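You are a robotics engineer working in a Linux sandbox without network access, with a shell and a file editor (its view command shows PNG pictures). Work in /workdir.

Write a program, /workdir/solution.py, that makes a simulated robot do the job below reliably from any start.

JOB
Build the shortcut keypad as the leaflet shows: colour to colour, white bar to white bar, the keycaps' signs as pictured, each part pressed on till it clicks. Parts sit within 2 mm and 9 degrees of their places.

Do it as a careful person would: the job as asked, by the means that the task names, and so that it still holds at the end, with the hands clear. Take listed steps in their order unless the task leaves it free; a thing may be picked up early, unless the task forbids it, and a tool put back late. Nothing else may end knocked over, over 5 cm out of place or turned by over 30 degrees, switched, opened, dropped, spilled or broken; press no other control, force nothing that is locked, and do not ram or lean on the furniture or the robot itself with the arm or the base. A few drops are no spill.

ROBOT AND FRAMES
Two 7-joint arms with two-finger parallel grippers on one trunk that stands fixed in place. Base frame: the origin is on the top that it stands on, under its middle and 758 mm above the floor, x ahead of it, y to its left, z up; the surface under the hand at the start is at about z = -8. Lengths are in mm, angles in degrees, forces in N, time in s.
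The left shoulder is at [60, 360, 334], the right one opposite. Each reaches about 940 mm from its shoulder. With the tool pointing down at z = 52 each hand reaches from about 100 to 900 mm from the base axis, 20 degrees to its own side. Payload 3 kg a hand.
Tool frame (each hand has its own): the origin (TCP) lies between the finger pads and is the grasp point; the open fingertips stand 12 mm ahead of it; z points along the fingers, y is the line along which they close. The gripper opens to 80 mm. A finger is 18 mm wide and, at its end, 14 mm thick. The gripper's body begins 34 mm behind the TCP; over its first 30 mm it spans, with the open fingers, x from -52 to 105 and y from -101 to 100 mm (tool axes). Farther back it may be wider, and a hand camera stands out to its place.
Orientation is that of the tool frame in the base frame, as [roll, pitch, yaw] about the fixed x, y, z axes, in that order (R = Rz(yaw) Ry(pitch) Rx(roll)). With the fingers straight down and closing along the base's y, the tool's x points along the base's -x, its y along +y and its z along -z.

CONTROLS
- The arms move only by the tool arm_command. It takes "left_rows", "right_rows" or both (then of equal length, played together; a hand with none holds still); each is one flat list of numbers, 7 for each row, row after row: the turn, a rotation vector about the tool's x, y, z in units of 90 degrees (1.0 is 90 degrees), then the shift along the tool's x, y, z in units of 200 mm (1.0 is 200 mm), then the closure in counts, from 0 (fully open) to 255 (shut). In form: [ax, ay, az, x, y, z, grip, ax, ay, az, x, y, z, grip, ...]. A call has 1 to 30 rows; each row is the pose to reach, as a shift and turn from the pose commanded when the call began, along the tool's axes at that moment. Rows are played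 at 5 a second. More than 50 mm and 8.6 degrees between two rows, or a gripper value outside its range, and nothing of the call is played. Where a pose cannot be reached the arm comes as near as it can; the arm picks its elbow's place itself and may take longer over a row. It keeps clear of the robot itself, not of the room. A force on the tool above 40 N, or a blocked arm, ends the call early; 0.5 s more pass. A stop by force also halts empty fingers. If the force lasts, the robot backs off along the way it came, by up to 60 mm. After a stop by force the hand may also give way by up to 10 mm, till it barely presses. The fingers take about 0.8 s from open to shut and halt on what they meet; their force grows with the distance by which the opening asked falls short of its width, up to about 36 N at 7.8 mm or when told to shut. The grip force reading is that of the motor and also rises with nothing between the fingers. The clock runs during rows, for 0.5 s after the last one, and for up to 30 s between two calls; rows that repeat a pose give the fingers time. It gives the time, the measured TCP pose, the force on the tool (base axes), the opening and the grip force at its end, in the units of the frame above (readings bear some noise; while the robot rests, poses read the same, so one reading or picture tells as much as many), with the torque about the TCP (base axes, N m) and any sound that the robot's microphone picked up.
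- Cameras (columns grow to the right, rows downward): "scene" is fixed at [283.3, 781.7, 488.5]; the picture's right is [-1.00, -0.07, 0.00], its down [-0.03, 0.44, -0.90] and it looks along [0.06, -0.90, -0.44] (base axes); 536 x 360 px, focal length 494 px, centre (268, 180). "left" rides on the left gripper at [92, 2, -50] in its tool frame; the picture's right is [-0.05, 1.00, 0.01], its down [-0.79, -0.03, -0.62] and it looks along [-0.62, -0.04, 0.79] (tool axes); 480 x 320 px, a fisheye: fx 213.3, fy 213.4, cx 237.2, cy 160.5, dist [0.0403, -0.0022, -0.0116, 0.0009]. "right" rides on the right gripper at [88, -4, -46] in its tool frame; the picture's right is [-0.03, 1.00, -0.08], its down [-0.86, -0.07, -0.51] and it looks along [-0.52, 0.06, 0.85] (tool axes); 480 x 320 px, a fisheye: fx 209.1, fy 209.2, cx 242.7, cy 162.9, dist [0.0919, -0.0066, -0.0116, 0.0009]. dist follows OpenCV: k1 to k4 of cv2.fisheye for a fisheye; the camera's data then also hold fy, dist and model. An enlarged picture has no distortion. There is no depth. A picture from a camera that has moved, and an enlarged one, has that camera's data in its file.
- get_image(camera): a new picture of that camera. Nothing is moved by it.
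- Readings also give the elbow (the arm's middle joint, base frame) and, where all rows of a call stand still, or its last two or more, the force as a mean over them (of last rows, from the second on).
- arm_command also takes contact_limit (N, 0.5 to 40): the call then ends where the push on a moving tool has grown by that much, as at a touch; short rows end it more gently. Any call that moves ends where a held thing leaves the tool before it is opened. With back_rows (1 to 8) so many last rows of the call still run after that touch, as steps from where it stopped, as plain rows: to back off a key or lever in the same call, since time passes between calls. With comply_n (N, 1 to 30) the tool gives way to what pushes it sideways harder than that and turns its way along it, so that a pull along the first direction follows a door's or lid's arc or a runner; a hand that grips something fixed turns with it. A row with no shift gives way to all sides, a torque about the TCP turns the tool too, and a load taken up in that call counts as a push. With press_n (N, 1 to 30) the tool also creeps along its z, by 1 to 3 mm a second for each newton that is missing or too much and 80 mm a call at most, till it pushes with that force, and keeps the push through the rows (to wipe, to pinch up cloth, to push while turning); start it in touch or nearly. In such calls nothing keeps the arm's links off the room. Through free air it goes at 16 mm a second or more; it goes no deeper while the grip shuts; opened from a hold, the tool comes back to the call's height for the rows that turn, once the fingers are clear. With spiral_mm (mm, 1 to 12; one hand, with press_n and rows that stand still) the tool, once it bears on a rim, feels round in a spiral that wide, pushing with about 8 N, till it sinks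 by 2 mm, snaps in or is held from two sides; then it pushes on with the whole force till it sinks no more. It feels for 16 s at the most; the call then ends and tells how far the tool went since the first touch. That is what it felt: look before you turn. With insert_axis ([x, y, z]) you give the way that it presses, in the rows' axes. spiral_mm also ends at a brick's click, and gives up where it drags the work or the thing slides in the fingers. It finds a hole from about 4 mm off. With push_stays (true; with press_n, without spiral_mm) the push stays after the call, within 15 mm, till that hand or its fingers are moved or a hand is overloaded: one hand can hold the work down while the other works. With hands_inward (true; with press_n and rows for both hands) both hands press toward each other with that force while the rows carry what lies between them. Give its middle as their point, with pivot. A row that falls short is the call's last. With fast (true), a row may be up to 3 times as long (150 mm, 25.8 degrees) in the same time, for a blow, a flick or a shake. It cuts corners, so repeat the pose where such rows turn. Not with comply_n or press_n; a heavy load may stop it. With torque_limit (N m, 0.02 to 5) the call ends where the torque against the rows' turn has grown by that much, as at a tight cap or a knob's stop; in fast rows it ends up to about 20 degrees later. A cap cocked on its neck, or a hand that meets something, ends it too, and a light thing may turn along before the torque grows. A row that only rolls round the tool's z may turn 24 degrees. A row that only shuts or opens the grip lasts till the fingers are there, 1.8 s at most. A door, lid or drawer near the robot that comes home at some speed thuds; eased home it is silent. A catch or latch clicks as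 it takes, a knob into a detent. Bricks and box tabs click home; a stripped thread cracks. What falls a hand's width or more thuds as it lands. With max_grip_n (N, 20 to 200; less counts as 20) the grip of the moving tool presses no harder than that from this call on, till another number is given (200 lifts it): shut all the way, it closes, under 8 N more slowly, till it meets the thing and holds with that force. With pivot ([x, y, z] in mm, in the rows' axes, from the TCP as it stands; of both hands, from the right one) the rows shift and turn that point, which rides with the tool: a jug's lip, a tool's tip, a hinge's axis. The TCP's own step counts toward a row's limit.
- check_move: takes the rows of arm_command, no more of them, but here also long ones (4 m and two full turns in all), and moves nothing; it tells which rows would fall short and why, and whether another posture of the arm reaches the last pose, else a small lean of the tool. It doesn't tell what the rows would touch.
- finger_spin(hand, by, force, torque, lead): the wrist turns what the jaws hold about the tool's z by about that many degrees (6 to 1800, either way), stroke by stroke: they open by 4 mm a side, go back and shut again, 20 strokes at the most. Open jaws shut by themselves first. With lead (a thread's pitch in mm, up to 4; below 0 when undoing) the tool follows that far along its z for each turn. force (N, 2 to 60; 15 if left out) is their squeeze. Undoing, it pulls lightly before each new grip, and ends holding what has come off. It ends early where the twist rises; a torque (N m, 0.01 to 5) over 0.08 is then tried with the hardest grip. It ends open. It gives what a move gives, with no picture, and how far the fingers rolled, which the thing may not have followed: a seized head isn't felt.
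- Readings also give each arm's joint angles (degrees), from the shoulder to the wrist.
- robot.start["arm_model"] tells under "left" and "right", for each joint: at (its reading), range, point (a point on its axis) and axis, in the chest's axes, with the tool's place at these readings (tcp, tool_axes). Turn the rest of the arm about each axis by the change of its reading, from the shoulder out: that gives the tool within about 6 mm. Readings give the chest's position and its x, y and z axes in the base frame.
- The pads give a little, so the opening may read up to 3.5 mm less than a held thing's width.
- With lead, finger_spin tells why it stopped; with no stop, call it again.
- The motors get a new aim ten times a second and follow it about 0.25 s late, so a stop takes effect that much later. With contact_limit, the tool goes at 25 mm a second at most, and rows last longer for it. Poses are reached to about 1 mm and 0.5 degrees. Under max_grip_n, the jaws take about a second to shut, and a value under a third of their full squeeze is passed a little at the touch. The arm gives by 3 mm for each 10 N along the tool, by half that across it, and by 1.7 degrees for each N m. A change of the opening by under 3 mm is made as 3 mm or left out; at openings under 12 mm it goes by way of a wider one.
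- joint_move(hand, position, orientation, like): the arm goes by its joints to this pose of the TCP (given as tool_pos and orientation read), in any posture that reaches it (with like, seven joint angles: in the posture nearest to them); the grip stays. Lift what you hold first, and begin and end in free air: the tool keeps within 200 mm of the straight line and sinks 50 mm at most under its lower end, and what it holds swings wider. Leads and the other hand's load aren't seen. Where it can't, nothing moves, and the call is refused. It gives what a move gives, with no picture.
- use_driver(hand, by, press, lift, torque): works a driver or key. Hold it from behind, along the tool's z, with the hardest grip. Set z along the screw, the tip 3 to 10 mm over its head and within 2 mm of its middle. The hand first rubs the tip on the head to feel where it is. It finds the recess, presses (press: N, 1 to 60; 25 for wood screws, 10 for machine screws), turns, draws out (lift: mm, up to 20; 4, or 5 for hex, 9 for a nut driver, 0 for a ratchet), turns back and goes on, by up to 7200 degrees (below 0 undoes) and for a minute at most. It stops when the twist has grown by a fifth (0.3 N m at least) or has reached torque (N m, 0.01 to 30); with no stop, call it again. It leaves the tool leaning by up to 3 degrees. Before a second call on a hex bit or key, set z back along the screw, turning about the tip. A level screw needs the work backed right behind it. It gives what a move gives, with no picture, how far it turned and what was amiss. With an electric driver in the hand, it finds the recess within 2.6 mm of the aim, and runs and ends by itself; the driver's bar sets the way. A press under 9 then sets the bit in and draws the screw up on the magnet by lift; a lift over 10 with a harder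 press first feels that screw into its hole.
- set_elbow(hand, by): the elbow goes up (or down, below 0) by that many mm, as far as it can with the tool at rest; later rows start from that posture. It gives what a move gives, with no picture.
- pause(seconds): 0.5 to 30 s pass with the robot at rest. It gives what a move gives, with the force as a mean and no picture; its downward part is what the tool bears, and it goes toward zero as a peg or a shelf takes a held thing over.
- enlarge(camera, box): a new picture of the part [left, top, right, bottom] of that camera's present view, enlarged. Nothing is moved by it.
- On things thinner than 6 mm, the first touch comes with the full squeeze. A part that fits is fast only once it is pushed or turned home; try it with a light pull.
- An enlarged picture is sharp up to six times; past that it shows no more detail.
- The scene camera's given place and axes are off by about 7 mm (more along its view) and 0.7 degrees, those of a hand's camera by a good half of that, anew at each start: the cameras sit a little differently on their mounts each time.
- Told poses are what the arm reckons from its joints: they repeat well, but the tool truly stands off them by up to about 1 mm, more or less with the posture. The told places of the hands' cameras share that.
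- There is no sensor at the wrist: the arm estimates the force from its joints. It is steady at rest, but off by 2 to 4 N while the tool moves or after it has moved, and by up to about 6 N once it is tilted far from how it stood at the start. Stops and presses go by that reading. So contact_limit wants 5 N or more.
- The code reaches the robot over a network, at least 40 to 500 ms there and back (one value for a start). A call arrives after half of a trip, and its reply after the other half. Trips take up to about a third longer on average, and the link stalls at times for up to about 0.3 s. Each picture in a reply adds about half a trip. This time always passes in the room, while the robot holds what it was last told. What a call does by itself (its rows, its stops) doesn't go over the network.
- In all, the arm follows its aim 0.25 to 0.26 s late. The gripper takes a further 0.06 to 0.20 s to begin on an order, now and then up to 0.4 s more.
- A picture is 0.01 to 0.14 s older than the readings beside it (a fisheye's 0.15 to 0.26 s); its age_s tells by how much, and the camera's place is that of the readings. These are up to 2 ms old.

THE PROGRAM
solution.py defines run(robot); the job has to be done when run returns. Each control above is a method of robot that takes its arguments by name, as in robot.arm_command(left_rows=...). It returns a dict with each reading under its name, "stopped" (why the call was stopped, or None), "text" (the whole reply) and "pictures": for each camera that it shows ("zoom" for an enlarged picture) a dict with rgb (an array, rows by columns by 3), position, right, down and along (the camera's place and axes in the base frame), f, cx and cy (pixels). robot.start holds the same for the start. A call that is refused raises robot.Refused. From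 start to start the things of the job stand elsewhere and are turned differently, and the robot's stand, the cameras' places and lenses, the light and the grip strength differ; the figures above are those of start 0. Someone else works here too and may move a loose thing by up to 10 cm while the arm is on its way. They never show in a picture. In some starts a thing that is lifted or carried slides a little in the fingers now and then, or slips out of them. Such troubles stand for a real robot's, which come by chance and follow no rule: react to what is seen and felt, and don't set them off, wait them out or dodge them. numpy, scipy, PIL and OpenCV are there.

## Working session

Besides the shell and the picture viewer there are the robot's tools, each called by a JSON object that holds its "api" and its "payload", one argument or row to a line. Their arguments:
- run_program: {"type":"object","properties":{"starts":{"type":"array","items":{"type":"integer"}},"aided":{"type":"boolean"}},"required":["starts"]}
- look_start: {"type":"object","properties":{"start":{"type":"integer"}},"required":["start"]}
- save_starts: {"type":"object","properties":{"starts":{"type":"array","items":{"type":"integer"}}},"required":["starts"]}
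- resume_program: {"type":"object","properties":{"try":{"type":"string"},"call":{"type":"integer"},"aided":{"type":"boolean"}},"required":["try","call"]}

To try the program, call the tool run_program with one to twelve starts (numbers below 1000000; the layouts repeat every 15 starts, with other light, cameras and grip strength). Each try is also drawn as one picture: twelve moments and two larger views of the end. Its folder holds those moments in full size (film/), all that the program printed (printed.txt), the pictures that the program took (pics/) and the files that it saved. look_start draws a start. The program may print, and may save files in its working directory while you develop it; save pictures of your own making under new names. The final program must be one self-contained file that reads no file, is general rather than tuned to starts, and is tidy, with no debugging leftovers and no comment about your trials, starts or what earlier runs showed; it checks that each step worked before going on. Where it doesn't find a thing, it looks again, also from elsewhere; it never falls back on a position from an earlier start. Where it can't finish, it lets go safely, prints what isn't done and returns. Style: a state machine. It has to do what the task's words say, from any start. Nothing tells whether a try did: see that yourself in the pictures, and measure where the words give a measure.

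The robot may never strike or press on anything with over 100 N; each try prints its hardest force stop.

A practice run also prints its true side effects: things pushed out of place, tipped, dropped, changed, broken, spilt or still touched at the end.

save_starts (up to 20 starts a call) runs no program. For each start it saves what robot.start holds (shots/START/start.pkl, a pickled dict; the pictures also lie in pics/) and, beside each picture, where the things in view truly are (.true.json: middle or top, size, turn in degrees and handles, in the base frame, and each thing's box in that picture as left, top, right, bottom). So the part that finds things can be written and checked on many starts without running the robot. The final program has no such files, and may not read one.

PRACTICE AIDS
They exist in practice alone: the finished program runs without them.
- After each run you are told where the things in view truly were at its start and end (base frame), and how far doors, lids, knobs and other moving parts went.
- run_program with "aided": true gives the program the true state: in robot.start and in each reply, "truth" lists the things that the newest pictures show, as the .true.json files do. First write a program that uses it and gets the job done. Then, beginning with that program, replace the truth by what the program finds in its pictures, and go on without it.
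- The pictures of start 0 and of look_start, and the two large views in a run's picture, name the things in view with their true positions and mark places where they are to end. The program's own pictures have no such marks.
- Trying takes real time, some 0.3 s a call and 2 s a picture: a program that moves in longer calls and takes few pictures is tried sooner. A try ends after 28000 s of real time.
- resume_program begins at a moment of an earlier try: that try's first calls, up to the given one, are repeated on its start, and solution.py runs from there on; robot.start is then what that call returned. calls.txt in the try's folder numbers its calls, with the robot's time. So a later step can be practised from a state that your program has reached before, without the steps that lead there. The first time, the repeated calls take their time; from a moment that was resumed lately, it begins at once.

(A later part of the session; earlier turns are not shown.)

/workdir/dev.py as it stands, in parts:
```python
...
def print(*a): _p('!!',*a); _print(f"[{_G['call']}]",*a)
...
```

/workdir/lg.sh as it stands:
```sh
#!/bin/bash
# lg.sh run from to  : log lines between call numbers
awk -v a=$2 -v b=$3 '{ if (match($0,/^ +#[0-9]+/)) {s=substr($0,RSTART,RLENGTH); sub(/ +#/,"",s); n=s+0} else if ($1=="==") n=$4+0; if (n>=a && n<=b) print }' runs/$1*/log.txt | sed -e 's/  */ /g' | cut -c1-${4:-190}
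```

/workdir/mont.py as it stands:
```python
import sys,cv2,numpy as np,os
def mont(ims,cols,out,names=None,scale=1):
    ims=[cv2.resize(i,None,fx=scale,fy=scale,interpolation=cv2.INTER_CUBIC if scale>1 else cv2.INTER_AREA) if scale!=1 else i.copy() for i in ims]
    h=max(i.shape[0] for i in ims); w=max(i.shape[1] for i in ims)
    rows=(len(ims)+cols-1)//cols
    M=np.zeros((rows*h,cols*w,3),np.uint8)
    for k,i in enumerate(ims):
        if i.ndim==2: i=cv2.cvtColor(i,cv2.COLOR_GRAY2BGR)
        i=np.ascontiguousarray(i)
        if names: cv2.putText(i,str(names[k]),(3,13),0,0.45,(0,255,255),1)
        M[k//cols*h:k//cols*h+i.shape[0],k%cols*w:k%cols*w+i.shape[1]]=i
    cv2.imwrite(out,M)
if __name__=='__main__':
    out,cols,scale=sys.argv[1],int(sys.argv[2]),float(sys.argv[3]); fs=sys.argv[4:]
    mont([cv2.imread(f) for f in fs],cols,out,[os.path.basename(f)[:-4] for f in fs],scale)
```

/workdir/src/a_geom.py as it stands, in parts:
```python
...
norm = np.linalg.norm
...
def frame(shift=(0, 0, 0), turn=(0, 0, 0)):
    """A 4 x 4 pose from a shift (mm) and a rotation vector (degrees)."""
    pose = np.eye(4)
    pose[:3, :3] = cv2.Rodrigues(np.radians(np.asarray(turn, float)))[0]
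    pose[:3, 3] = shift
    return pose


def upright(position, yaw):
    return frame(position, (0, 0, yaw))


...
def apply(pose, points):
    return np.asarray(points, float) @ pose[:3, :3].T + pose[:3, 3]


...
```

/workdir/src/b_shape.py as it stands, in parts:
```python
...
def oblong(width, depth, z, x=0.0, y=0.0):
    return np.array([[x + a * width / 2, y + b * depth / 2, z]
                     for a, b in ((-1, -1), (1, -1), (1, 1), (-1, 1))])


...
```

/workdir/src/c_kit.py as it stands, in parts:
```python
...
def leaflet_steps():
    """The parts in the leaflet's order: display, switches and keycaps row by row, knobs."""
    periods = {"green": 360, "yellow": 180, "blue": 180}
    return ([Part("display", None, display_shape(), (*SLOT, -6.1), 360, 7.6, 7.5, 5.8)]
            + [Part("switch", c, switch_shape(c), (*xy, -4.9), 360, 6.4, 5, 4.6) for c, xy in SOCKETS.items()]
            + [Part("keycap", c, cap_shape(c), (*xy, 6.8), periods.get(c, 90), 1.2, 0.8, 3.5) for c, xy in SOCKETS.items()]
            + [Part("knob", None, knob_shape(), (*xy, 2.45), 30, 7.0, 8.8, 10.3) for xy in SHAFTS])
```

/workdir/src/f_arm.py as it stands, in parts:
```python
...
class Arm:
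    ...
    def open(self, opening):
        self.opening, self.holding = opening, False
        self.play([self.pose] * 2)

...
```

```bash
cd /workdir && cat src/a_geom.py src/b_shape.py src/d_fit.py
```

```text
import itertools
from collections import namedtuple
from contextlib import suppress

import cv2
import numpy as np
from numpy.lib.stride_tricks import sliding_window_view
from scipy.ndimage import gaussian_filter1d
from scipy.optimize import least_squares, linear_sum_assignment
from scipy.spatial import ConvexHull, cKDTree
from scipy.spatial.transform import Rotation


# ---------------------------------------------------------------- geometry

inv = np.linalg.inv
norm = np.linalg.norm


def unit(v):
    v = np.asarray(v, float)
    return v / np.maximum(np.linalg.norm(v, axis=-1, keepdims=True), 1e-9)


def wrap(angle, period=360.0):
    return (angle + period / 2) % period - period / 2


def frame(shift=(0, 0, 0), turn=(0, 0, 0)):
    """A 4 x 4 pose from a shift (mm) and a rotation vector (degrees)."""
    pose = np.eye(4)
    pose[:3, :3] = cv2.Rodrigues(np.radians(np.asarray(turn, float)))[0]
    pose[:3, 3] = shift
    return pose


def upright(position, yaw):
    return frame(position, (0, 0, yaw))


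def scaled(size):
    return np.diag([size, size, size, 1.0])


def apply(pose, points):
    return np.asarray(points, float) @ pose[:3, :3].T + pose[:3, 3]


def turn_of(pose):
    return Rotation.from_matrix(pose[:3, :3]).as_rotvec(degrees=True)


def yaw_of(pose):
    return np.degrees(np.arctan2(pose[1, 0] - pose[0, 1], pose[0, 0] + pose[1, 1]))


def tilt_of(pose):
    return np.degrees(np.arccos(np.clip(pose[2, 2], -1, 1)))


def bearing(v):
    return np.degrees(np.arctan2(v[1], v[0]))


def raised(pose, by):
    return frame((0, 0, by)) @ pose


def at_height(pose, z):
    return raised(pose, z - pose[2, 3])


def spun(pose, yaw):
    return pose @ upright((0, 0, 0), yaw)


def alike(first, second, distance, angle):
    step = inv(first) @ second
    return norm(step[:3, 3]) <= distance and np.trace(step[:3, :3]) >= 1 + 2 * np.cos(np.radians(angle))


def around(point, radius):
    return point + radius * np.vstack([np.eye(3), -np.eye(3)])


# ---------------------------------------------------------------- edge models

PAINT = {"red": (190, 52, 48), "green": (55, 160, 75), "yellow": (210, 170, 42),
         "blue": (45, 90, 200), "orange": (215, 103, 47), "purple": (118, 68, 180),
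         "white": (235, 235, 235), "dark": (68, 68, 70), "black": (30, 30, 32)}
CHROMA = unit([[2, -1, -1], [0, 1, -1]]).T.astype(np.float32)


def chroma_of(colour):
    return 0.8 * np.log(np.add(PAINT[colour], 20.0)) @ CHROMA


def contrasts(inside, outside="dark"):
    """Directions, in log colour, of the step into a paint from another: in plain light and under glare."""
    step = np.log(np.add(PAINT[inside], 20.0) / np.add(PAINT[outside], 20.0))
    hue = step - step.mean()
    return unit([step if inside in ("white", "black") else hue, hue if norm(hue) > 0.1 else step])


def oblong(width, depth, z, x=0.0, y=0.0):
    return np.array([[x + a * width / 2, y + b * depth / 2, z]
                     for a, b in ((-1, -1), (1, -1), (1, 1), (-1, 1))])


def disc(radius, z, x=0.0, y=0.0, sides=32):
    a = np.arange(sides) * 2 * np.pi / sides
    return np.c_[x + radius * np.cos(a), y + radius * np.sin(a), np.full(sides, z)]


def cross(span, stroke, z):
    arm = np.array([[stroke, -stroke, 0], [span, -stroke, 0], [span, stroke, 0]]) / 2
    return np.vstack([apply(upright((0, 0, z), a), arm) for a in (0, 90, 180, 270)])


class Shape:
    """Points along a thing's edges, and the convex solids that can hide edges."""

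    def __init__(self, spacing):
        self.spacing = spacing
        self.tints = [None]
        self.solids = []
        self.corners = np.zeros((0, 3))
        self.table = np.zeros((0, 18))

    def edge(self, a, b, inward, faces, tint, rounding=0.0, crease=True):
        if tint not in self.tints:
            self.tints.append(tint)
        a, b = np.asarray(a, float), np.asarray(b, float)
        count = max(1, int(norm(b - a) / self.spacing))
        rest = np.r_[unit(b - a), unit(inward), faces[0], faces[1], self.tints.index(tint), rounding, crease]
        rows = [np.r_[a + (b - a) * (k + 1) / (count + 1), rest] for k in range(count)]
        self.table = np.vstack([self.table, rows])

    def mark(self, corners, tint=None):
        """A flat marking; its corners run anticlockwise as seen from outside."""
        following = np.roll(corners, -1, axis=0)
        face = unit(np.cross(corners, following).sum(0))
        for a, b in zip(corners, following):
            self.edge(a, b, np.cross(face, b - a), (face, face), tint)

    def solid(self, rings, tint=None, rounding=0.0, creases=False, edges=True):
        """A convex body through level rings of corners, lowest first."""
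        corners = np.vstack(rings)
        self.corners = np.vstack([self.corners, corners])
        walls = np.unique(ConvexHull(corners).equations.round(5), axis=0)
        self.solids.append(walls)
        if not edges:
            return
        middle, n = corners.mean(0), len(rings[0])
        faces = [unit(np.cross(np.roll(low, -1, axis=0) - low, high - low)) for low, high in zip(rings, rings[1:])]
        faces = [np.tile([0, 0, -1.0], (n, 1))] + faces + [np.tile([0, 0, 1.0], (n, 1))]
        for k, ring in enumerate(rings):
            for i in range(n):
                a, b = ring[i], ring[(i + 1) % n]
                self.edge(a, b, middle - a, (faces[k][i], faces[k + 1][i]), tint, rounding, creases)
                if k:
                    self.edge(rings[k - 1][i], a, middle - a, (faces[k][i - 1], faces[k][i]),
                              tint, rounding, creases and n == 4)


# ---------------------------------------------------------------- pictures and model fitting

def camera_pose(picture):
    left, _, right = np.linalg.svd(np.array([picture["right"], picture["down"], picture["along"]], float).T)
    pose = frame(picture["position"])
    pose[:3, :3] = left @ right
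    return pose


class Mount:
    """Where a hand's camera sits on the tool: as told, and as calibrated."""

    def __init__(self, told):
        self.told = told
        self.true = told.copy()
        self.calibrated = False


class View:
    """An enlarged, and so undistorted, picture of a hand's camera."""

    def __init__(self, picture, mount, gap):
        self.rgb = np.ascontiguousarray(picture["rgb"], np.uint8)
        self.f = picture["f"]
        self.centre = np.array([picture["cx"], picture["cy"]]) - 0.5
        self.size = np.array(self.rgb.shape[1::-1])
        self.mount, self.gap = mount, gap
        self.tool = camera_pose(picture) @ inv(mount.told)
        self.log = np.log(self.rgb.astype(np.float32) + np.float32(6 + 0.15 * self.rgb.mean()))

    @property
    def camera(self):
        return self.tool @ self.mount.true

    def pixels(self, local):
        return local[..., :2] / np.maximum(local[..., 2:], 1.0) * self.f + self.centre

    def project(self, points):
        return self.pixels(apply(inv(self.camera), points))

    def on_level(self, pixels, z):
        """Where the rays through these pixels meet the height z."""
        flat = (np.asarray(pixels, float) - self.centre) / self.f
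        camera = self.camera
        rays = np.concatenate([flat, np.ones_like(flat[..., :1])], -1) @ camera[:3, :3].T
        return camera[:3, 3] + rays * (z - camera[2, 3]) / np.minimum(rays[..., 2:], -1e-3)

    def shows(self, pixels, margin=3):
        return ((pixels > margin) & (pixels < self.size - 1 - margin)).all(-1)


def hidden(points, eye, solids):
    """Which points lie behind one of the convex solids, seen from the eye."""
    behind = np.zeros(len(points), bool)
    for walls in solids:
        start = points @ walls[:, :3].T + walls[:, 3] + 0.1
        rise = walls[:, :3] @ eye + walls[:, 3] + 0.1 - start
        meets = -start / np.where(abs(rise) < 1e-9, 1e-9, rise)
        behind |= np.where(rise < 0, meets, 0).max(1, initial=0) < np.where(rise >= 0, meets, 1).min(1, initial=1)
    return behind


class Outline:
    """The edge points of a shape that a view shows; poses are in the camera's frame."""

    def __init__(self, view, shape, pose, blockers=()):
        table, eye = shape.table, inv(pose)[:3, 3]
        sight = unit(eye - table[:, :3])
        first, second = (table[:, 9:12] * sight).sum(1) > 0.03, (table[:, 12:15] * sight).sum(1) > 0.03
        keep = (first != second) | (first & (table[:, 17] > 0))
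        keep[keep] = ~hidden(table[keep, :3], eye, shape.solids)
        for other, other_pose in blockers:
            back = inv(other_pose)
            keep[keep] = ~hidden(apply(back @ pose, table[keep, :3]), back[:3, 3], other.solids)
        self.unhidden = int(keep.sum())
        keep[keep] = view.shows(view.pixels(apply(pose, table[keep, :3])))
        table, sight, rim = table[keep], sight[keep], (first != second)[keep]
        across = unit(np.cross(table[:, 3:6], sight))
        across *= np.sign((across * table[:, 6:9]).sum(1))[:, None]
        bulge = np.where(rim[:, None], -across, unit(table[:, 9:12] + table[:, 12:15]))
        self.view = view
        self.points = table[:, :3] + bulge * table[:, 16:17]
        self.tint = table[:, 15].astype(int)
        self.tints = shape.tints
        self.pixels = self.at(pose)
        along = unit(view.pixels(apply(pose, self.points + 0.1 * table[:, 3:6])) - self.pixels)
        normals = along[:, ::-1] * (1, -1)
        inward = view.pixels(apply(pose, self.points + 0.1 * across)) - self.pixels
        self.normals = normals * np.sign((normals * inward).sum(1))[:, None]
        depth = apply(pose, self.points)[:, 2].mean() if len(table) else pose[2, 3]
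        self.px_per_mm = view.f / max(depth, 20.0)

    def at(self, pose):
        return self.view.pixels(apply(pose, self.points))

    def snap(self, reach):
        """Looks across each edge, up to reach pixels, for the picture's own edge."""
        if not len(self.points):
            self.targets, self.found = self.pixels, np.zeros(0, bool)
            return
        steps = np.arange(-np.ceil(reach) - 4, np.ceil(reach) + 4.1, 0.5)
        along = self.normals[:, ::-1] * (1, -1)
        profile = 0
        for side in np.linspace(-1, 1, 7) * np.clip(0.4 * self.px_per_mm, 1, 4):
            grid = ((self.pixels + side * along)[:, None] + steps[:, None] * self.normals[:, None]).astype(np.float32)
            profile = profile + cv2.remap(self.view.log, grid, None, cv2.INTER_LINEAR, borderMode=cv2.BORDER_REPLICATE)
        slope = gaussian_filter1d(profile, 2.0, axis=1, order=1) * (2 / 7)
        wanted = np.array([contrasts(*t).T if t else np.zeros((3, 2)) for t in self.tints])[self.tint]
        steep = norm(slope, axis=2)
        strength = np.sqrt(steep * np.where(self.tint[:, None], (slope @ wanted).max(2).clip(0), steep))
        middle, inner = strength[:, 1:-1], steps[1:-1]
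        peaks = (middle >= strength[:, :-2]) & (middle >= strength[:, 2:]) & (abs(inner) <= reach)
        merit = peaks * middle ** 0.7 * np.exp(-0.7 * (inner / reach) ** 2)
        k, rows = merit.argmax(1) + 1, np.arange(len(merit))
        before, top, after = strength[rows, k - 1], strength[rows, k], strength[rows, k + 1]
        offset = steps[k] + 0.25 * np.clip((before - after) / np.minimum(before - 2 * top + after, -1e-9), -1, 1)
        self.targets = self.pixels + offset[:, None] * self.normals
        self.found = peaks[rows, k - 1] & (top > 0.025)

    def errors(self, pose):
        return ((self.at(pose) - self.targets) * self.normals).sum(1)[self.found]

    def agreement(self, pose):
        """The share of the edge points that lie on an edge of the picture; small marks weigh more."""
        close = abs(self.errors(pose)) < max(0.8, 0.2 * self.px_per_mm)
        weights = np.maximum(np.bincount(self.tint), 10.0)[self.tint] ** -0.7
        return weights[self.found][close].sum() / max(weights.sum(), 2)

    def chroma(self, colour):
        """The colour that the picture has just inside the edges of this paint."""
        painted = np.array([tint is not None and tint[0] == colour for tint in self.tints])[self.tint]
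        inside = (self.pixels + 1.2 * self.px_per_mm * self.normals)[painted]
        columns, rows = np.clip(np.rint(inside), 0, self.view.size - 1).astype(int).T
        return np.median(self.view.log[rows, columns] @ CHROMA, axis=0) if len(inside) else np.zeros(2)


def refine(terms, poses_of, start, spread, reaches=(1.0, 0.6, 0.4, 0.4), centre=None):
    """Moves the parameters till the shapes' edges lie on the pictures' edges.

    terms: (view, shape, blockers); poses_of(parameters) gives each term's pose in its camera's frame;
    spread: how far each parameter is expected to lie from centre (zero if left out).
    Gives the parameters and each term's agreement.
    """
    x, spread = np.array(start, float), np.asarray(spread, float)
    centre = np.zeros(len(x)) if centre is None else centre
    for reach in reaches:
        outlines = [Outline(view, shape, pose, blockers) for (view, shape, blockers), pose in zip(terms, poses_of(x))]
        noise, tolerance = [], []
        for outline in outlines:
            pixels = max(reach * outline.px_per_mm, 1.5 + reach)
            outline.snap(pixels)
            noise += [max(0.7, 0.12 * outline.px_per_mm)] * outline.found.sum()
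            tolerance += [pixels / 4] * outline.found.sum()

        def errors(at):
            return np.concatenate([outline.errors(pose) for outline, pose in zip(outlines, poses_of(at))])

        now = errors(x)
        slopes = np.array([(errors(x + 1e-3 * step) - now) / 1e-3 for step in np.eye(len(x))]).T
        change = np.zeros(len(x))
        for _ in range(6):
            weight = 1 / (1 + ((now + slopes @ change) / tolerance) ** 2) ** 2 / np.square(noise)
            change = -np.linalg.solve(slopes.T * weight @ slopes + np.diag(spread ** -2),
                                      slopes.T @ (weight * now) + (x - centre) / spread ** 2)
        x += change
    return x, [outline.agreement(pose) for outline, pose in zip(outlines, poses_of(x))]


def edge_maps(image, tints):
    """For each tint and each of 16 directions, how much of an edge each pixel has (0 to 1)."""
    image = cv2.GaussianBlur(image, (0, 0), 0.7)
    gx, gy = cv2.Sobel(image, cv2.CV_32F, 1, 0, scale=0.125), cv2.Sobel(image, cv2.CV_32F, 0, 1, scale=0.125)
    maps = np.zeros((len(tints), 16) + image.shape[:2], np.float32)
    for i, tint in enumerate(tints):
        wanted = contrasts(*tint)[0].astype(np.float32) if tint else None
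        dx, dy = (gx @ wanted, gy @ wanted) if tint else (gx, gy)
        slopes = [dx * float(np.cos(k * np.pi / 8)) + dy * float(np.sin(k * np.pi / 8)) for k in range(8)]
        slopes = slopes + [-s for s in slopes] if tint else [norm(s, axis=2) for s in slopes] * 2
        for k in range(16):
            excess = np.maximum(slopes[k] - abs(slopes[(k + 4) % 16]), 0)
            maps[i, k] = excess / (excess + 0.08)
    return maps


def search(view, shape, guesses, reach, grain, blockers=()):
    """Slides each guessed pose (camera frame) over the picture, up to reach mm in steps of grain mm.

    Gives (score, index of the guess, shift in pixels), best first.
    """
    outlines = [Outline(view, shape, guess, blockers) for guess in guesses]
    seen = [outline for outline in outlines if len(outline.points) >= 8]
    if not seen:
        return []
    shrink = max(1.0, grain * seen[0].px_per_mm)
    half = int(np.ceil(reach * seen[0].px_per_mm / shrink))
    every = np.vstack([outline.pixels for outline in seen])
    corner = every.min(0) - (half + 2) * shrink
    extent = np.ceil((every.max(0) - corner) / shrink).astype(int) + half + 3
    warp = np.array([[shrink, 0, corner[0]], [0, shrink, corner[1]]])
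    image = cv2.warpAffine(cv2.GaussianBlur(view.log, (0, 0), 0.4 * shrink), warp, (int(extent[0]), int(extent[1])),
                           flags=cv2.INTER_LINEAR | cv2.WARP_INVERSE_MAP, borderMode=cv2.BORDER_REPLICATE)
    windows = sliding_window_view(edge_maps(image, shape.tints), (2 * half + 1,) * 2, axis=(2, 3))
    results = []
    for index, outline in enumerate(outlines):
        if len(outline.points) < 8:
            continue
        some = np.unique(np.linspace(0, len(outline.points) - 1, 160).astype(int))
        cell = np.rint((outline.pixels[some] - corner) / shrink).astype(int) - half
        way = np.rint(bearing(outline.normals[some].T) / 22.5).astype(int) % 16
        votes = windows[outline.tint[some], way, cell[:, 1], cell[:, 0]].mean(0)
        row, column = np.unravel_index(votes.argmax(), votes.shape)
        results.append((float(votes[row, column]), index, (np.array([column, row]) - half) * shrink))
    return sorted(results, key=lambda result: -result[0])
```

```bash
cd /workdir && cat runs/031_start54/printed.txt; ./lg.sh 031_start54 60 150 200 | grep -v "^ settle\|PART\|check:" | grep -v "find v[12][0-9] " | cut -c1-190
```

```text
[113] Setback in align: the display does not stay in line
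[326] Not fitted: purple switch, orange switch, blue switch, yellow keycap, green keycap, red keycap, purple keycap, orange keycap, blue keycap, knob, knob
['calibrate', 'survey', 'set_down:display', 'set_down:purple switch'] pics 73 real 342
 #60 7r [239.5, 236.9, 36.7] F [0.8, 0.3, -0.5] gap 0.0 
 #61 elbow [139.9, -109.0, 527.0] 
 #62 9r [239.3, 236.9, 29.4] F [0.8, 0.4, 1.5] gap 0.0 
 #63 7r [239.3, 237.0, 27.5] F [0.1, 1.0, 1.2] gap 0.0 
 #64 7r [239.2, 237.1, 25.3] F [0.3, 0.5, 1.6] gap 0.0 
 #65 7r [239.2, 237.0, 23.2] F [-0.3, 1.5, 1.6] gap 0.0 
 #66 7r [239.2, 237.1, 22.1] F [-0.8, -0.6, 7.0] gap 0.0 
 #67 7r [239.2, 237.1, 22.0] F [-1.7, -3.5, 11.8] gap 0.0 
 TOUCH -4.0 11.71
 #68 4r [239.6, 236.6, 54.2] F [1.4, 1.5, 0.0] gap 0.0 
== survey call 68 t=94 real=81 right 
 #71 30r [266.8, 75.4, 303.2] F [1.6, 2.1, -0.7] gap 79.9 
 #72 5r [268.0, 72.0, 312.3] F [0.7, 2.3, -0.2] gap 79.9 
== prepare call 82 t=104 real=99 right knob
 PLAN cost 47.6 right yaw None rest [205.78 41.15 15.65][0. 0. 0.] grasp 30/12 twist 21 radius 392 hand 12 fingers [24.81 -2.13]
== approach call 84 t=104 real=101 right knob
 #87 19r [267.7, -1.8, 88.0] F [1.0, 0.2, 0.5] gap 24.7 
 find_standing v25 knob q=0.74 [291.63 -51.19 11.4 ][ 0. 0. -0.] d [-1.24 -5.7 -4.36][-0. 0. 0.] 
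== prepare call 88 t=118 real=108 right display
 PLAN cost 16.4 right yaw 0 rest None grasp -0/0 twist -95 radius 378 hand 30 fingers [45.35 -0.73]
== approach call 90 t=118 real=110 right display
 #93 18r [343.6, -60.1, 98.7] F [0.1, 1.1, 0.4] gap 45.6 
 find_standing v26 display q=0.94 [292.72 -63.3 15.39][ 0. 0. 91.9] d [-1.15 0.84 1.83][0. 0. 0.2] 
 #96 6r [292.6, -63.4, 48.9] F [1.1, 0.1, -0.3] gap 45.6 
 find_standing v27 display q=0.95 [292.47 -62.92 15.39][ 0. 0. 91.9] d [0.38 0.23 0. ][ 0. 0. -0.] 
== grip call 97 t=128 real=115 right display
 CENTRE 0.6 [292.47 -62.92 35.16] calls 0 first [ 0.13 -0.48] left [ 0.13 -0.48]
 #98 10r {'contact_limit': 5} [292.6, -62.9, 35.9] F [-0.3, 1.5, 1.0] gap 45.6 
 #99 2r [292.5, -62.9, 35.9] F [-0.3, 1.4, 1.1] gap 40.3 
 #100 3r [292.5, -63.0, 56.4] F [0.9, 0.7, -1.3] gap 40.3 
== carry call 100 t=134 real=120 right display
 #102 26r [244.6, 222.3, 57.4] F [-0.7, 0.4, -1.1] gap 40.3 
 find_held v29 display q=0.94 [244.52 222.6 37.04][ -0.2 1.3 -162. ] d [-0.09 -0.32 -0.02][-0.7 0.1 -0.1] 
== align call 104 t=141 real=126 right display
 #105 5r [246.5, 221.4, 33.4] F [0.4, 1.3, 0.9] gap 40.3 
 find v30 case q=0.79 [233.23 259.71 11.69][ 0. -0. -162.1] d [-0.02 0.22 -0.02][ 0. 0. -0.] 
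 find_held v31 display q=0.85 [246.98 220.43 14.33][ 0.1 1.5 -162.2] d [-0.08 1.41 1.23][-0.8 -0.1 -0.1] 
 #108 3r [244.0, 222.7, 32.2] F [1.1, 0.1, 1.5] gap 40.3 
 find v32 case q=0.74 [233.41 259.45 11.69][ 0. -0. -162.1] d [-0.09 0.3 -0.01][ 0. -0. -0.1] 
 find_held v33 display q=0.78 [244.7 221.74 12.06][ 0.5 -1.5 -162. ] d [-0.07 -0.77 -0.91][ 1. 0.3 -0.3] 
 #111 3r [245.7, 221.1, 33.2] F [0.7, 0.6, 0.6] gap 40.3 
 find v34 case q=0.69 [233.52 259.31 11.69][ -0. -0. -162.1] d [-0.07 0.17 -0.01][ 0. -0. 0.] 
 find_held v35 display q=0.86 [246.92 220.04 13.97][ -0.6 1.5 -162. ] d [-0.54 1.01 1.09][-1.1 -0.4 0.4] 
!! Setback in align: the display does not stay in line
== recover call 113 t=149 real=138 right display
 #114 3r [245.7, 220.5, 57.3] F [1.8, -0.1, -0.9] gap 40.3 
== set_down call 114 t=152 real=139 right display
 #116 9r [204.4, 42.7, 41.4] F [0.8, 1.4, 0.0] gap 40.3 
 #117 9r {'contact_limit': 5} [205.2, 42.8, 35.8] F [0.1, -0.9, 4.5] gap 40.3 ['stopped in row 9 (right hand): the force on the tool changed by as much as was asked; the commanded pose now l
 #118 2r [205.1, 42.8, 35.8] F [-0.1, 0.3, 1.7] gap 45.4 
 #119 3r [204.9, 42.7, 56.3] F [0.9, 0.9, 0.0] gap 45.4 
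== prepare call 119 t=160 real=145 right display
 PLAN cost 0.0 right yaw 0 rest None grasp 0/0 twist 83 radius 427 hand 80 fingers [28.74 4.13]
== approach call 121 t=160 real=146 right display
 #124 15r [159.2, 26.1, 99.2] F [1.5, 0.4, -0.6] gap 29.3 
 find_standing v36 display q=0.88 [205.07 43.15 15.39][ -0. -0. -162.1] d [ 0.81 -1.94 -1.15][ 0.2 0.1 -0.1] 
 #127 6r [204.8, 43.4, 48.6] F [0.8, 0.6, 0.6] gap 29.3 
 find_standing v37 display q=0.95 [205.42 42.82 15.39][ -0. -0. -162.] d [-0.22 0.43 0. ][0. 0. 0.1] 
== grip call 128 t=168 real=151 right display
 #129 3r [205.5, 42.7, 48.6] F [1.6, 1.2, 1.3] gap 29.3 
 CENTRE 0.6 [205.42 42.82 35.16] calls 1 first [-0.62 0.58] left [ 0.08 -0.12]
 #130 10r {'contact_limit': 5} [205.5, 42.6, 35.5] F [0.0, 1.1, 1.2] gap 29.3 
 #131 2r [205.5, 42.6, 35.5] F [-0.4, 1.8, 1.2] gap 19.0 
 #132 3r [205.4, 42.5, 56.3] F [1.0, 1.8, -1.4] gap 18.7 
== carry call 132 t=175 real=155 right display
 #134 9r [247.5, 220.9, 56.5] F [-0.3, 1.3, -1.9] gap 18.7 
 find v38 case q=0.88 [232.87 260.54 11.68][ 0. -0. -161.9] d [ 0.24 -1.37 -0.02][0. 0. 0.2] 
 find_held v39 display q=0.90 [247.07 220.77 36.39][ -0.6 0. -161.4] d [ 0.49 0.14 -0.08][ 0.1 -0.4 1.1] 
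== align call 136 t=178 real=159 right display
 #137 5r [245.7, 221.9, 33.5] F [0.4, 1.8, 1.6] gap 18.7 
 find v40 case q=0.87 [232.93 260.56 11.67][ 0. -0. -161.9] d [-0.06 -0. -0.03][0. 0. 0.] 
 find_held v41 display q=0.82 [244.61 221.57 12.98][ 1.2 0.1 -161.9] d [ 0.75 0.11 -0.23][ 0.4 0.8 -0. ] 
 #140 3r [246.3, 222.6, 33.4] F [0.3, 1.5, 1.2] gap 18.7 
 #141 3r [246.2, 222.7, 33.4] F [-0.1, 0.8, -0.5] gap 18.7 
 #142 3r [246.7, 221.7, 33.4] F [0.4, 1.7, 1.9] gap 18.7 
 CENTRE 0.25 [246.4 222.32 25.8 ] calls 3 first [-0.7 -0.42] left [ 0.3 -0.62]
== insert call 142 t=186 real=166 right display
 #143 7r [246.4, 222.0, 31.0] F [-0.3, -2.7, 7.5] gap 18.7 
 #144 3r [246.4, 222.0, 31.0] F [0.0, -1.6, 5.1] gap 18.7 
 #145 3r [246.5, 222.0, 31.0] F [0.9, 0.8, 0.8] gap 18.7 
 #146 4r [246.6, 221.9, 32.2] F [0.8, 1.1, -0.5] gap 18.7 
== align call 146 t=192 real=171 right display
 #147 3r [246.6, 222.0, 33.5] F [0.5, 1.1, 0.0] gap 18.7 
 find v42 case q=0.98 [232.77 260.71 11.67][ 0. -0. -161.9] d [ 0.1 -0.19 -0.04][ 0. 0. -0.1] 
 find_held v43 display q=0.82 [245.84 222.04 13.06][ -1.3 -0.1 -162.2] d [-0.36 0.03 -0.08][ 0. -1.1 -0.3] 
 #150 3r [246.6, 222.1, 33.7] F [-0.1, 0.4, 0.1] gap 18.7 
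```

```bash
cd /workdir && ./lg.sh 031_start54 20 60 200 | grep -v "^ settle\|PART\|check:"  | cut -c1-150; ./lg.sh 031_start54 150 175 200 | grep -v "^ settle\|PART\|check:"  | cut -c1-190; python mont.py v/m.png 3 1.0 runs/031_start54/o029* runs/031_start54/o031* runs/031_start54/o033* runs/031_start54/o035* runs/031_start54/o041* runs/031_start54/o040*
```

```text
 #23 6r [243.1, 154.6, 388.2] F [0.3, -0.6, 1.0] gap 79.9 
== calibrate call 24 t=36 real=44 right 
 #28 13r [238.5, 266.4, 91.5] F [0.0, 0.6, 0.1] gap 79.9 
 #29 elbow [151.9, -121.9, 538.0] 
 find v9 case q=1.00 [229.3 263.71 18.52][ 0.4 -0.3 -161.7] d [ -4.73 -3.73 -11.56][0.2 0.3 0.1] 
 #35 10r [185.1, 231.2, 177.8] F [0.3, 1.2, -0.4] gap 79.9 
 find v10 case q=1.00 [227.66 259.9 21.36][ 0.8 0.2 -161.8] d [-12.02 -4.56 -22.07][-0. 0.6 0. ] 
 #40 10r [217.6, 260.9, 97.2] F [1.4, 0.9, 0.8] gap 79.9 
 find v11 case q=1.00 [230.09 257.15 19.22][ 0.4 0.9 -161.8] d [ -3.72 -6.2 -17.02][-0.6 0.4 -0. ] 
 #45 9r [222.9, 250.9, 95.4] F [0.8, -0.3, 0.7] gap 79.9 
 #46 elbow [159.9, -137.1, 550.0] 
 find v12 case q=0.96 [233.65 256.34 19.28][ -0.2 0.9 -161.7] d [ 2.13 -6.5 -14.95][-0.6 -0. 0.1] 
 #50 10r [233.9, 246.9, 95.1] F [0.1, 1.2, 1.1] gap 79.9 
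 find v13 case q=0.99 [236.93 258.88 19.08][ -0.8 0.7 -161.8] d [ 5.89 -2.77 -15.09][-0.6 -0.5 -0. ] 
 #54 9r [265.9, 283.7, 154.2] F [0.8, 0.6, -0.3] gap 79.9 
 find v14 case q=1.00 [236.94 263.25 20.58][ -0.8 0.3 -161.7] d [ 10.11 4.63 -20.5 ][-0.3 -0.5 0. ] 
 CAL 6 [-3.68 2.34 1.53][0.5 0.3 0.4] 1.0223854964274877 15.706286909068371
== touch call 55 t=71 real=67 right 
 #56 2r [265.9, 283.7, 154.0] F [0.8, 0.8, -0.4] gap 0.0 
 #60 7r [239.5, 236.9, 36.7] F [0.8, 0.3, -0.5] gap 0.0 
 #150 3r [246.6, 222.1, 33.7] F [-0.1, 0.4, 0.1] gap 18.7 
 #151 3r [246.9, 222.7, 33.4] F [0.3, 1.7, 0.2] gap 18.7 
 #152 3r [246.5, 222.2, 33.8] F [-0.1, 0.8, 0.3] gap 18.7 
 CENTRE 0.25 [246.71 222.36 25.76] calls 3 first [-0.11 -0.36] left [-0.21 -0.16]
== insert call 152 t=199 real=178 right display
 #153 8r [245.8, 222.4, 30.3] F [-1.6, -1.1, 6.7] gap 18.7 
 #154 3r [245.9, 222.4, 30.3] F [-2.2, 2.5, 3.2] gap 18.7 
 #155 3r [246.4, 221.9, 31.0] F [0.6, 1.4, 0.0] gap 18.7 
== align call 155 t=204 real=181 right display
 #156 3r [245.7, 222.4, 32.7] F [0.5, 0.7, 0.6] gap 18.7 
 find v44 case q=0.87 [233.17 260.48 11.67][ 0. -0. -161.8] d [-0.3 0.34 -0.03][0. 0. 0.1] 
 find_held v45 display q=0.76 [245.22 222.36 12.19][ -0.7 0.1 -161.8] d [ 0.16 0.07 -0.11][ 0.2 -0. -0.1] 
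 #159 3r [245.8, 222.4, 33.2] F [1.2, 0.3, 1.1] gap 18.7 
 #160 3r [245.0, 220.9, 32.9] F [1.5, 1.0, 0.9] gap 18.7 
 #161 3r [245.8, 222.2, 32.8] F [0.8, 0.6, 0.5] gap 18.7 
 CENTRE 0.25 [245.35 221.74 25.83] calls 3 first [0.35 0.66] left [0.45 0.46]
== insert call 161 t=211 real=188 right display
 #162 7r [245.2, 221.6, 27.5] F [1.6, 1.6, 0.6] gap 18.7 
== press call 162 t=214 real=189 right display
 #163 4r [245.5, 222.0, 26.7] F [1.3, 0.0, 4.2] gap 18.7 
 #164 4r [245.7, 222.1, 26.5] F [0.5, -2.9, 8.7] gap 18.7 
 #165 4r [245.7, 222.2, 26.5] F [-0.5, -5.3, 13.5] gap 18.7 
 #166 4r [245.7, 222.2, 26.5] F [-1.2, -7.7, 18.0] gap 18.7 
 #167 4r [245.6, 222.1, 26.3] F [-0.5, -7.0, 21.1] gap 18.7 
 #168 4r [245.6, 222.1, 26.3] F [-1.4, -9.3, 25.9] gap 18.7 
 #169 3r [245.6, 221.9, 25.0] F [-2.0, -6.4, 28.8] gap 18.7 ['heard: snap']
 #170 9r [245.6, 221.9, 25.0] F [1.5, 3.7, 8.1] gap 18.7 
 #171 4r [245.6, 221.7, 25.0] F [2.2, 5.6, 3.4] gap 18.7 
== slide_case call 171 t=228 real=202 right display
 #172 11r {'contact_limit': 12} [253.1, 221.6, 24.9] F [2.3, 0.1, -0.1] gap 18.7 ['stopped in row 5 (right hand): the force on the tool changed by as much as was asked; the commanded pose no
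== release call 172 t=230 real=204 right display
 #173 2r [252.4, 221.0, 24.0] F [0.2, 1.8, -0.1] gap 29.5 
 #174 4r [252.5, 220.9, 56.8] F [1.5, -0.3, 0.4] gap 29.5 
== check call 174 t=233 real=206 right display
 find v46 case q=0.97 [240.04 260.27 11.68][ 0. -0. -161.4] d [ 0.63 -0.09 -0.03][0. 0. 0.4] 
 STAND display -0.06 [ 0.29 0.12 -0.39][-0. -0. 0.1]
```

View /workdir/v/m.png

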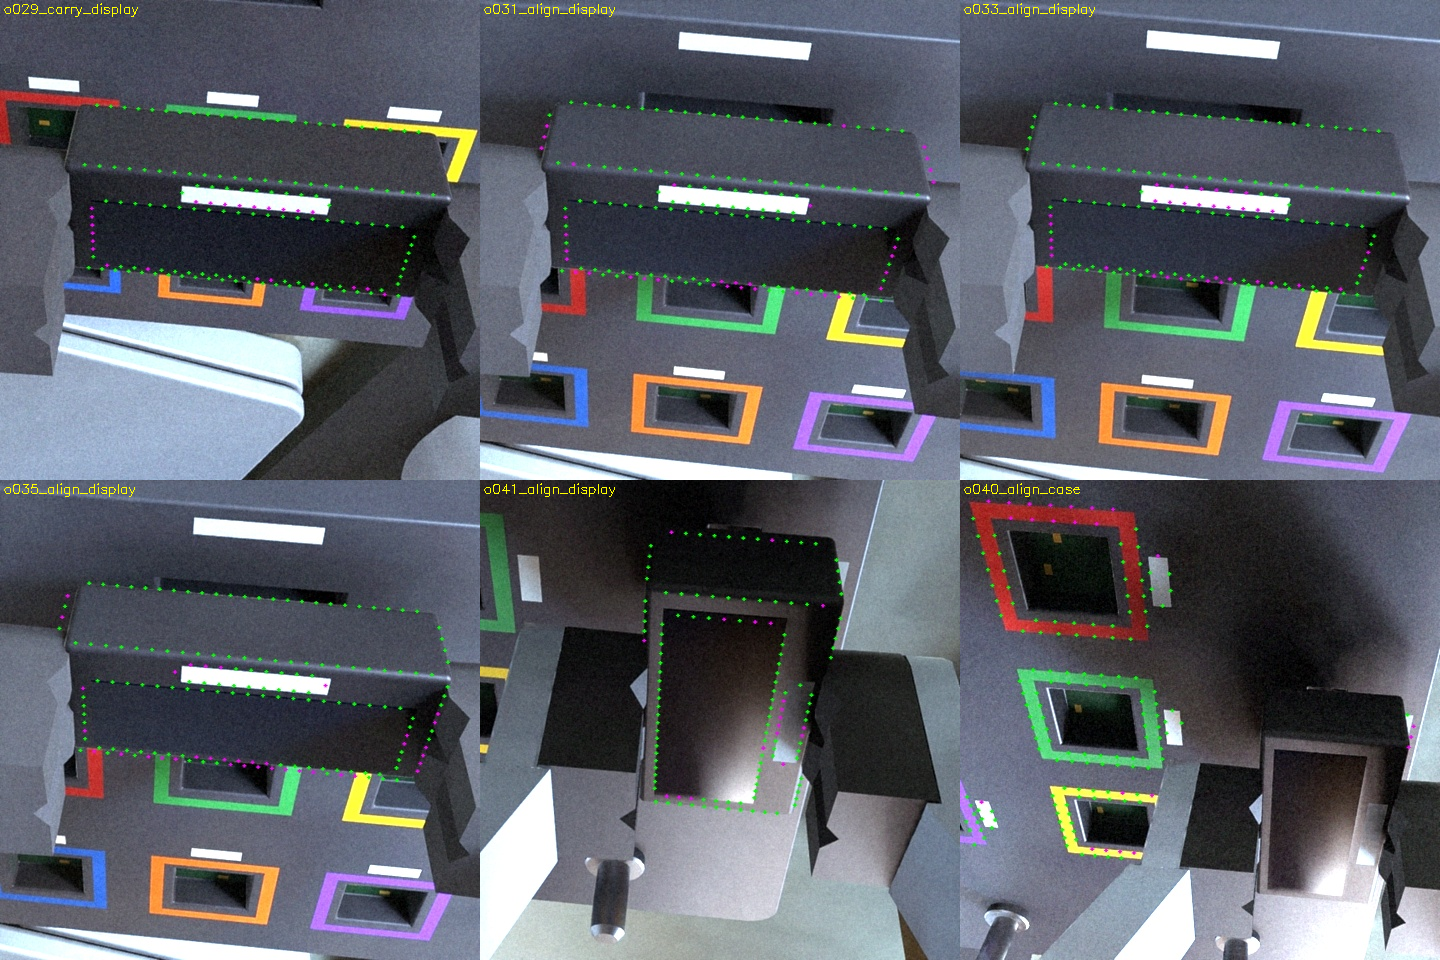

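View /workdir/runs/031_start54/film.png

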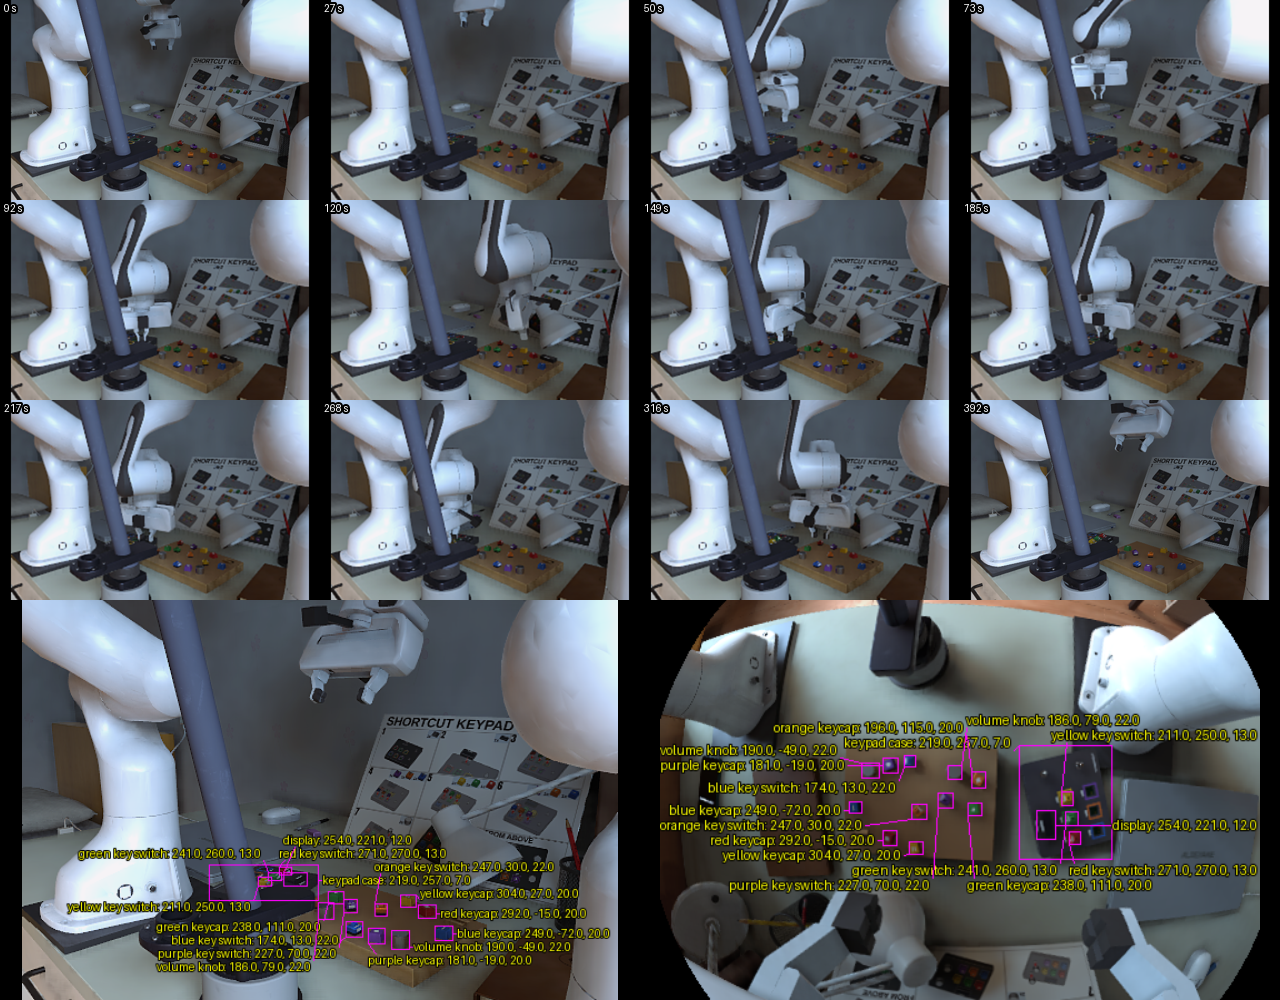

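```bash
cd /workdir && cat t8.py | head -30; ls shots/9 shots/9/pics; python - <<'E'
import json,glob
for f in glob.glob('shots/9/pics/*.true.json')+glob.glob('shots/9/*.true.json'):
    d=json.load(open(f)); print(f,[t['name'] for t in (d if isinstance(d,list) else d.get('things',[]))])
E
```

```text
exec(open('rp.py').read())
import json
for s in range(15):
    T={}
    for k in (s,s+15):
      for f in glob.glob(f'shots/{k}/pics/*.true.json'):
        J=json.load(open(f))
        J=J if isinstance(J,list) else J.get('things',J)
        for t in J:
            m=t.get('centre')
            if m and not any(n[0]==t['name'] and norm(np.subtract(v[0][:2],m[:2]))<15 for n,v in T.items()): T[t['name'],len(T)]=(m,t.get('yaw',0))
    case=[v for n,v in T.items() if n[0]=='keypad case']
    P=np.array([v[0] for n,v in T.items() if any(w in n[0] for w in('switch','keycap','knob','display'))]).reshape(-1,3)
    if not case or not len(P): print(s,'none',len(P)); continue
    c=upright(case[0][0],case[0][1])@frame((-21.4,4.1,0))
    S=apply(c,[p.seat for p in leaflet_steps()])
    o=f'{s:2d} n={len(P)} minx {P[:,0].min():.0f} {S[:,0].min():.0f} mast {norm(np.vstack([P,S])[:,:2],axis=1).min():.0f}'
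    for nm,sh in(('L',(60,360)),('R',(60,-360))):
        rp,rs=norm(P[:,:2]-sh,axis=1),norm(S[:,:2]-sh,axis=1)
        o+=f' | {nm} parts {rp.min():.0f}-{rp.max():.0f} seats {rs.min():.0f}-{rs.max():.0f}'
    print(o)
shots/9:
pics
start.pkl

shots/9/pics:
000_left.json
000_left.png
000_left.true.json
000_right.json
000_right.png
000_right.true.json
000_scene.json
000_scene.png
000_scene.true.json
shots/9/pics/000_scene.true.json ['keypad case', 'red key switch', 'red keycap', 'green key switch', 'green keycap', 'yellow key switch', 'yellow keycap', 'blue key switch', 'blue keycap', 'orange key switch', 'orange keycap', 'purple key switch', 'purple keycap', 'volume knob', 'volume knob', 'display']
shots/9/pics/000_right.true.json ['keypad case', 'red key switch', 'red keycap', 'green key switch', 'green keycap', 'yellow key switch', 'yellow keycap', 'blue key switch', 'blue keycap', 'orange key switch', 'orange keycap', 'purple key switch', 'purple keycap', 'volume knob', 'volume knob', 'display']
shots/9/pics/000_left.true.json ['keypad case', 'red key switch', 'red keycap', 'green key switch', 'green keycap', 'yellow key switch', 'yellow keycap', 'blue key switch', 'blue keycap', 'orange key switch', 'orange keycap', 'purple key switch', 'purple keycap', 'volume knob', 'volume knob', 'display']
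```

```bash
cd /workdir && cat > t16.py <<'E'
exec(open('rp.py').read())
import json
import matplotlib
E
python -c "import matplotlib; print(matplotlib.__version__)" 2>&1 | tail -1
cat > t16.py <<'E'
exec(open('rp.py').read())
import json
ims=[]
for s in range(15):
    T={}
    for k in (s,s+15):
      for f in glob.glob(f'shots/{k}/pics/*.true.json'):
        J=json.load(open(f))
        J=J if isinstance(J,list) else J.get('things',J)
        for t in J:
            m=t.get('centre')
            if m and not any(n[0]==t['name'] and norm(np.subtract(v['centre'][:2],m[:2]))<15 for n,v in T.items()): T[t['name'],len(T)]=t
    im=np.full((300,460,3),255,np.uint8)
    px=lambda p:np.int32(np.c_[230-np.array(p)[...,1]/2,280-np.array(p)[...,0]/2])
    for sh,r in(((60,360),156),((60,-360),156),((0,0),83)):
        cv2.circle(im,tuple(px([sh])[0].tolist()),r//2,(200,200,200),-1)
    for n,t in T.items():
        c=apply(upright(t['centre'],t.get('yaw',0)),oblong(*t['size'][:2],0))
        cv2.polylines(im,[px(c)],True,(0,0,255) if 'case' in n[0] else (0,100,0),1)
        if 'case' in n[0]:
            c=upright(t['centre'],t['yaw'])@frame((-21.4,4.1,0))
            for p in px(apply(c,[p.seat for p in leaflet_steps()])): cv2.circle(im,tuple(p.tolist()),3,(0,0,255),-1)
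    cv2.putText(im,str(s),(5,20),0,.7,(0,0,0),2); cv2.rectangle(im,(0,0),(459,299),(0,0,0))
    ims.append(im)
ims.append(ims[0]*0)
cv2.imwrite('v/m.png',np.vstack([np.hstack(ims[i:i+4]) for i in range(0,16,4)]))
E
python t16.py
```

```text
ModuleNotFoundError: No module named 'matplotlib'Traceback (most recent call last):
  File "/workdir/t16.py", line 18, in <module>
    c=apply(upright(t['centre'],t.get('yaw',0)),oblong(*t['size'][:2],0))
                                                        ~^^^^^^^^
KeyError: 'size'
```

View /workdir/v/m.png

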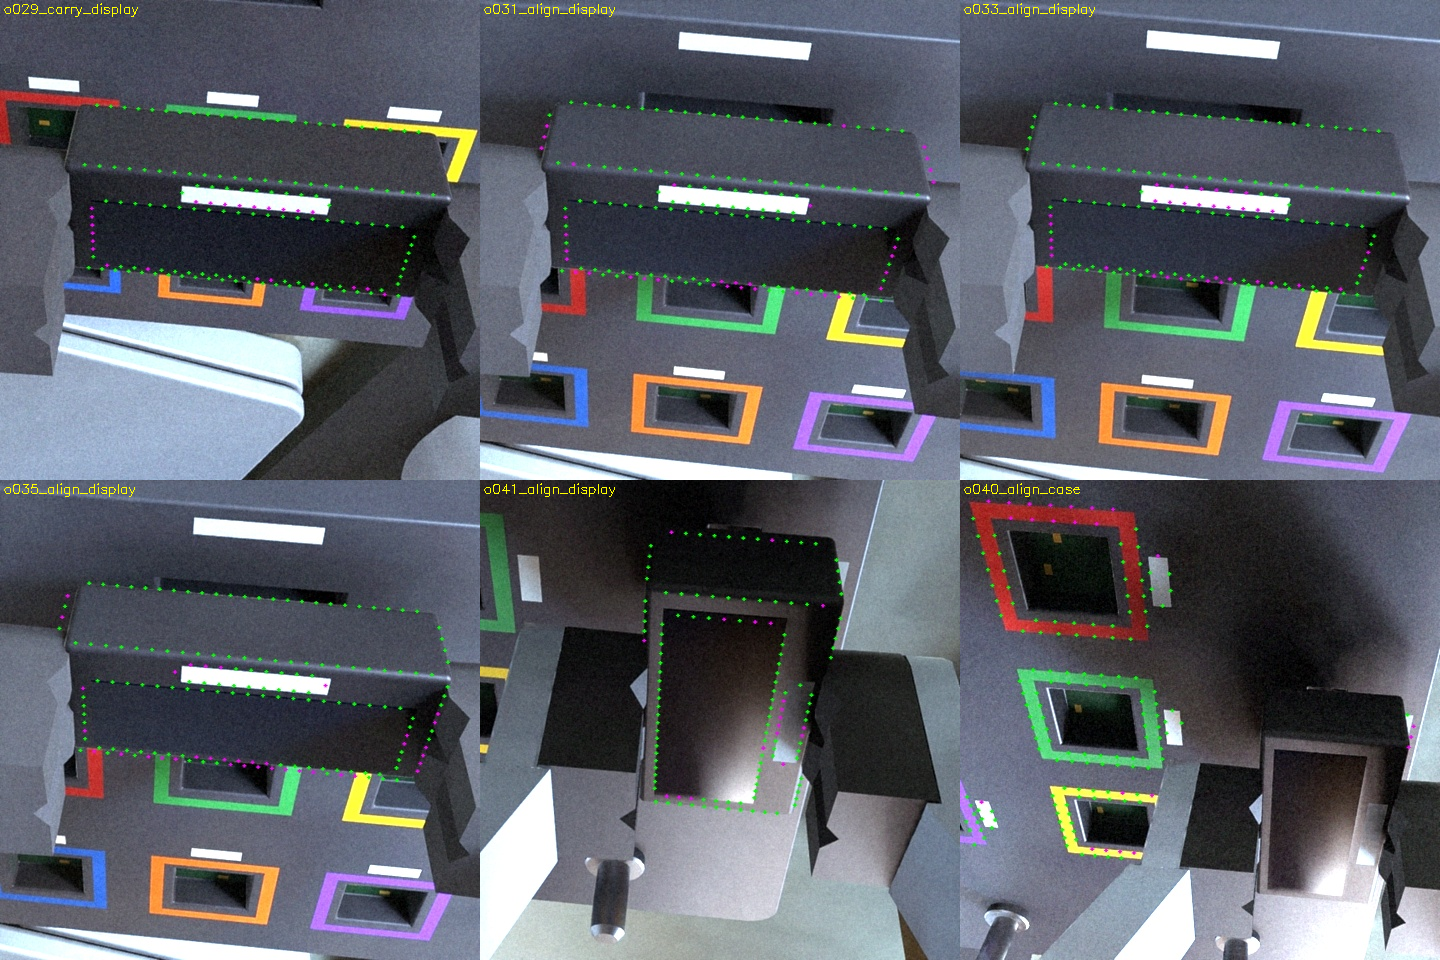

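```bash
cd /workdir && head -c 900 shots/9/pics/000_left.true.json; echo; grep -l "board" shots/*/pics/*.true.json | wc -l; sed -i "s/oblong(\*t\['size'\]\[:2\],0)/oblong(*t.get('size',[145,120] if 'case' in n[0] else [16,16])[:2],0)/" t16.py; python t16.py
```

```text
{"time_s": 0.0, "things": [{"name": "keypad case", "centre": [212.0, 258.0, 7.0], "size": [148.0, 123.0, 33.0], "yaw": -162.0, "tilt": 0, "foot_top_z": [-9.0, 23.0], "box": [85, -104, 212, -20]}, {"name": "red key switch", "centre": [296.0, 113.0, 22.0], "size": [15.0, 15.0, 15.0], "yaw": -158.0, "tilt": 0, "foot_top_z": [14.0, 30.0], "box": [69, -35, 89, -16]}, {"name": "red keycap", "centre": [292.0, -15.0, 20.0], "size": [18.0, 18.0, 11.0], "yaw": 76.0, "tilt": 0, "foot_top_z": [14.0, 26.0], "box": [24, -20, 44, 1]}, {"name": "green key switch", "centre": [247.0, 81.0, 22.0], "size": [15.0, 15.0, 15.0], "yaw": -86.0, "tilt": 0, "foot_top_z": [14.0, 30.0], "box": [54, -54, 75, -36]}, {"name": "green keycap", "centre": [238.0, 111.0, 20.0], "size": [18.0, 18.0, 11.0], "yaw": -167.0, "tilt": 0, "foot_top_z": [14.0, 26.0], "box": [65, -65, 90, -43]}, {"name": "yellow key switch", "centre"
0
```

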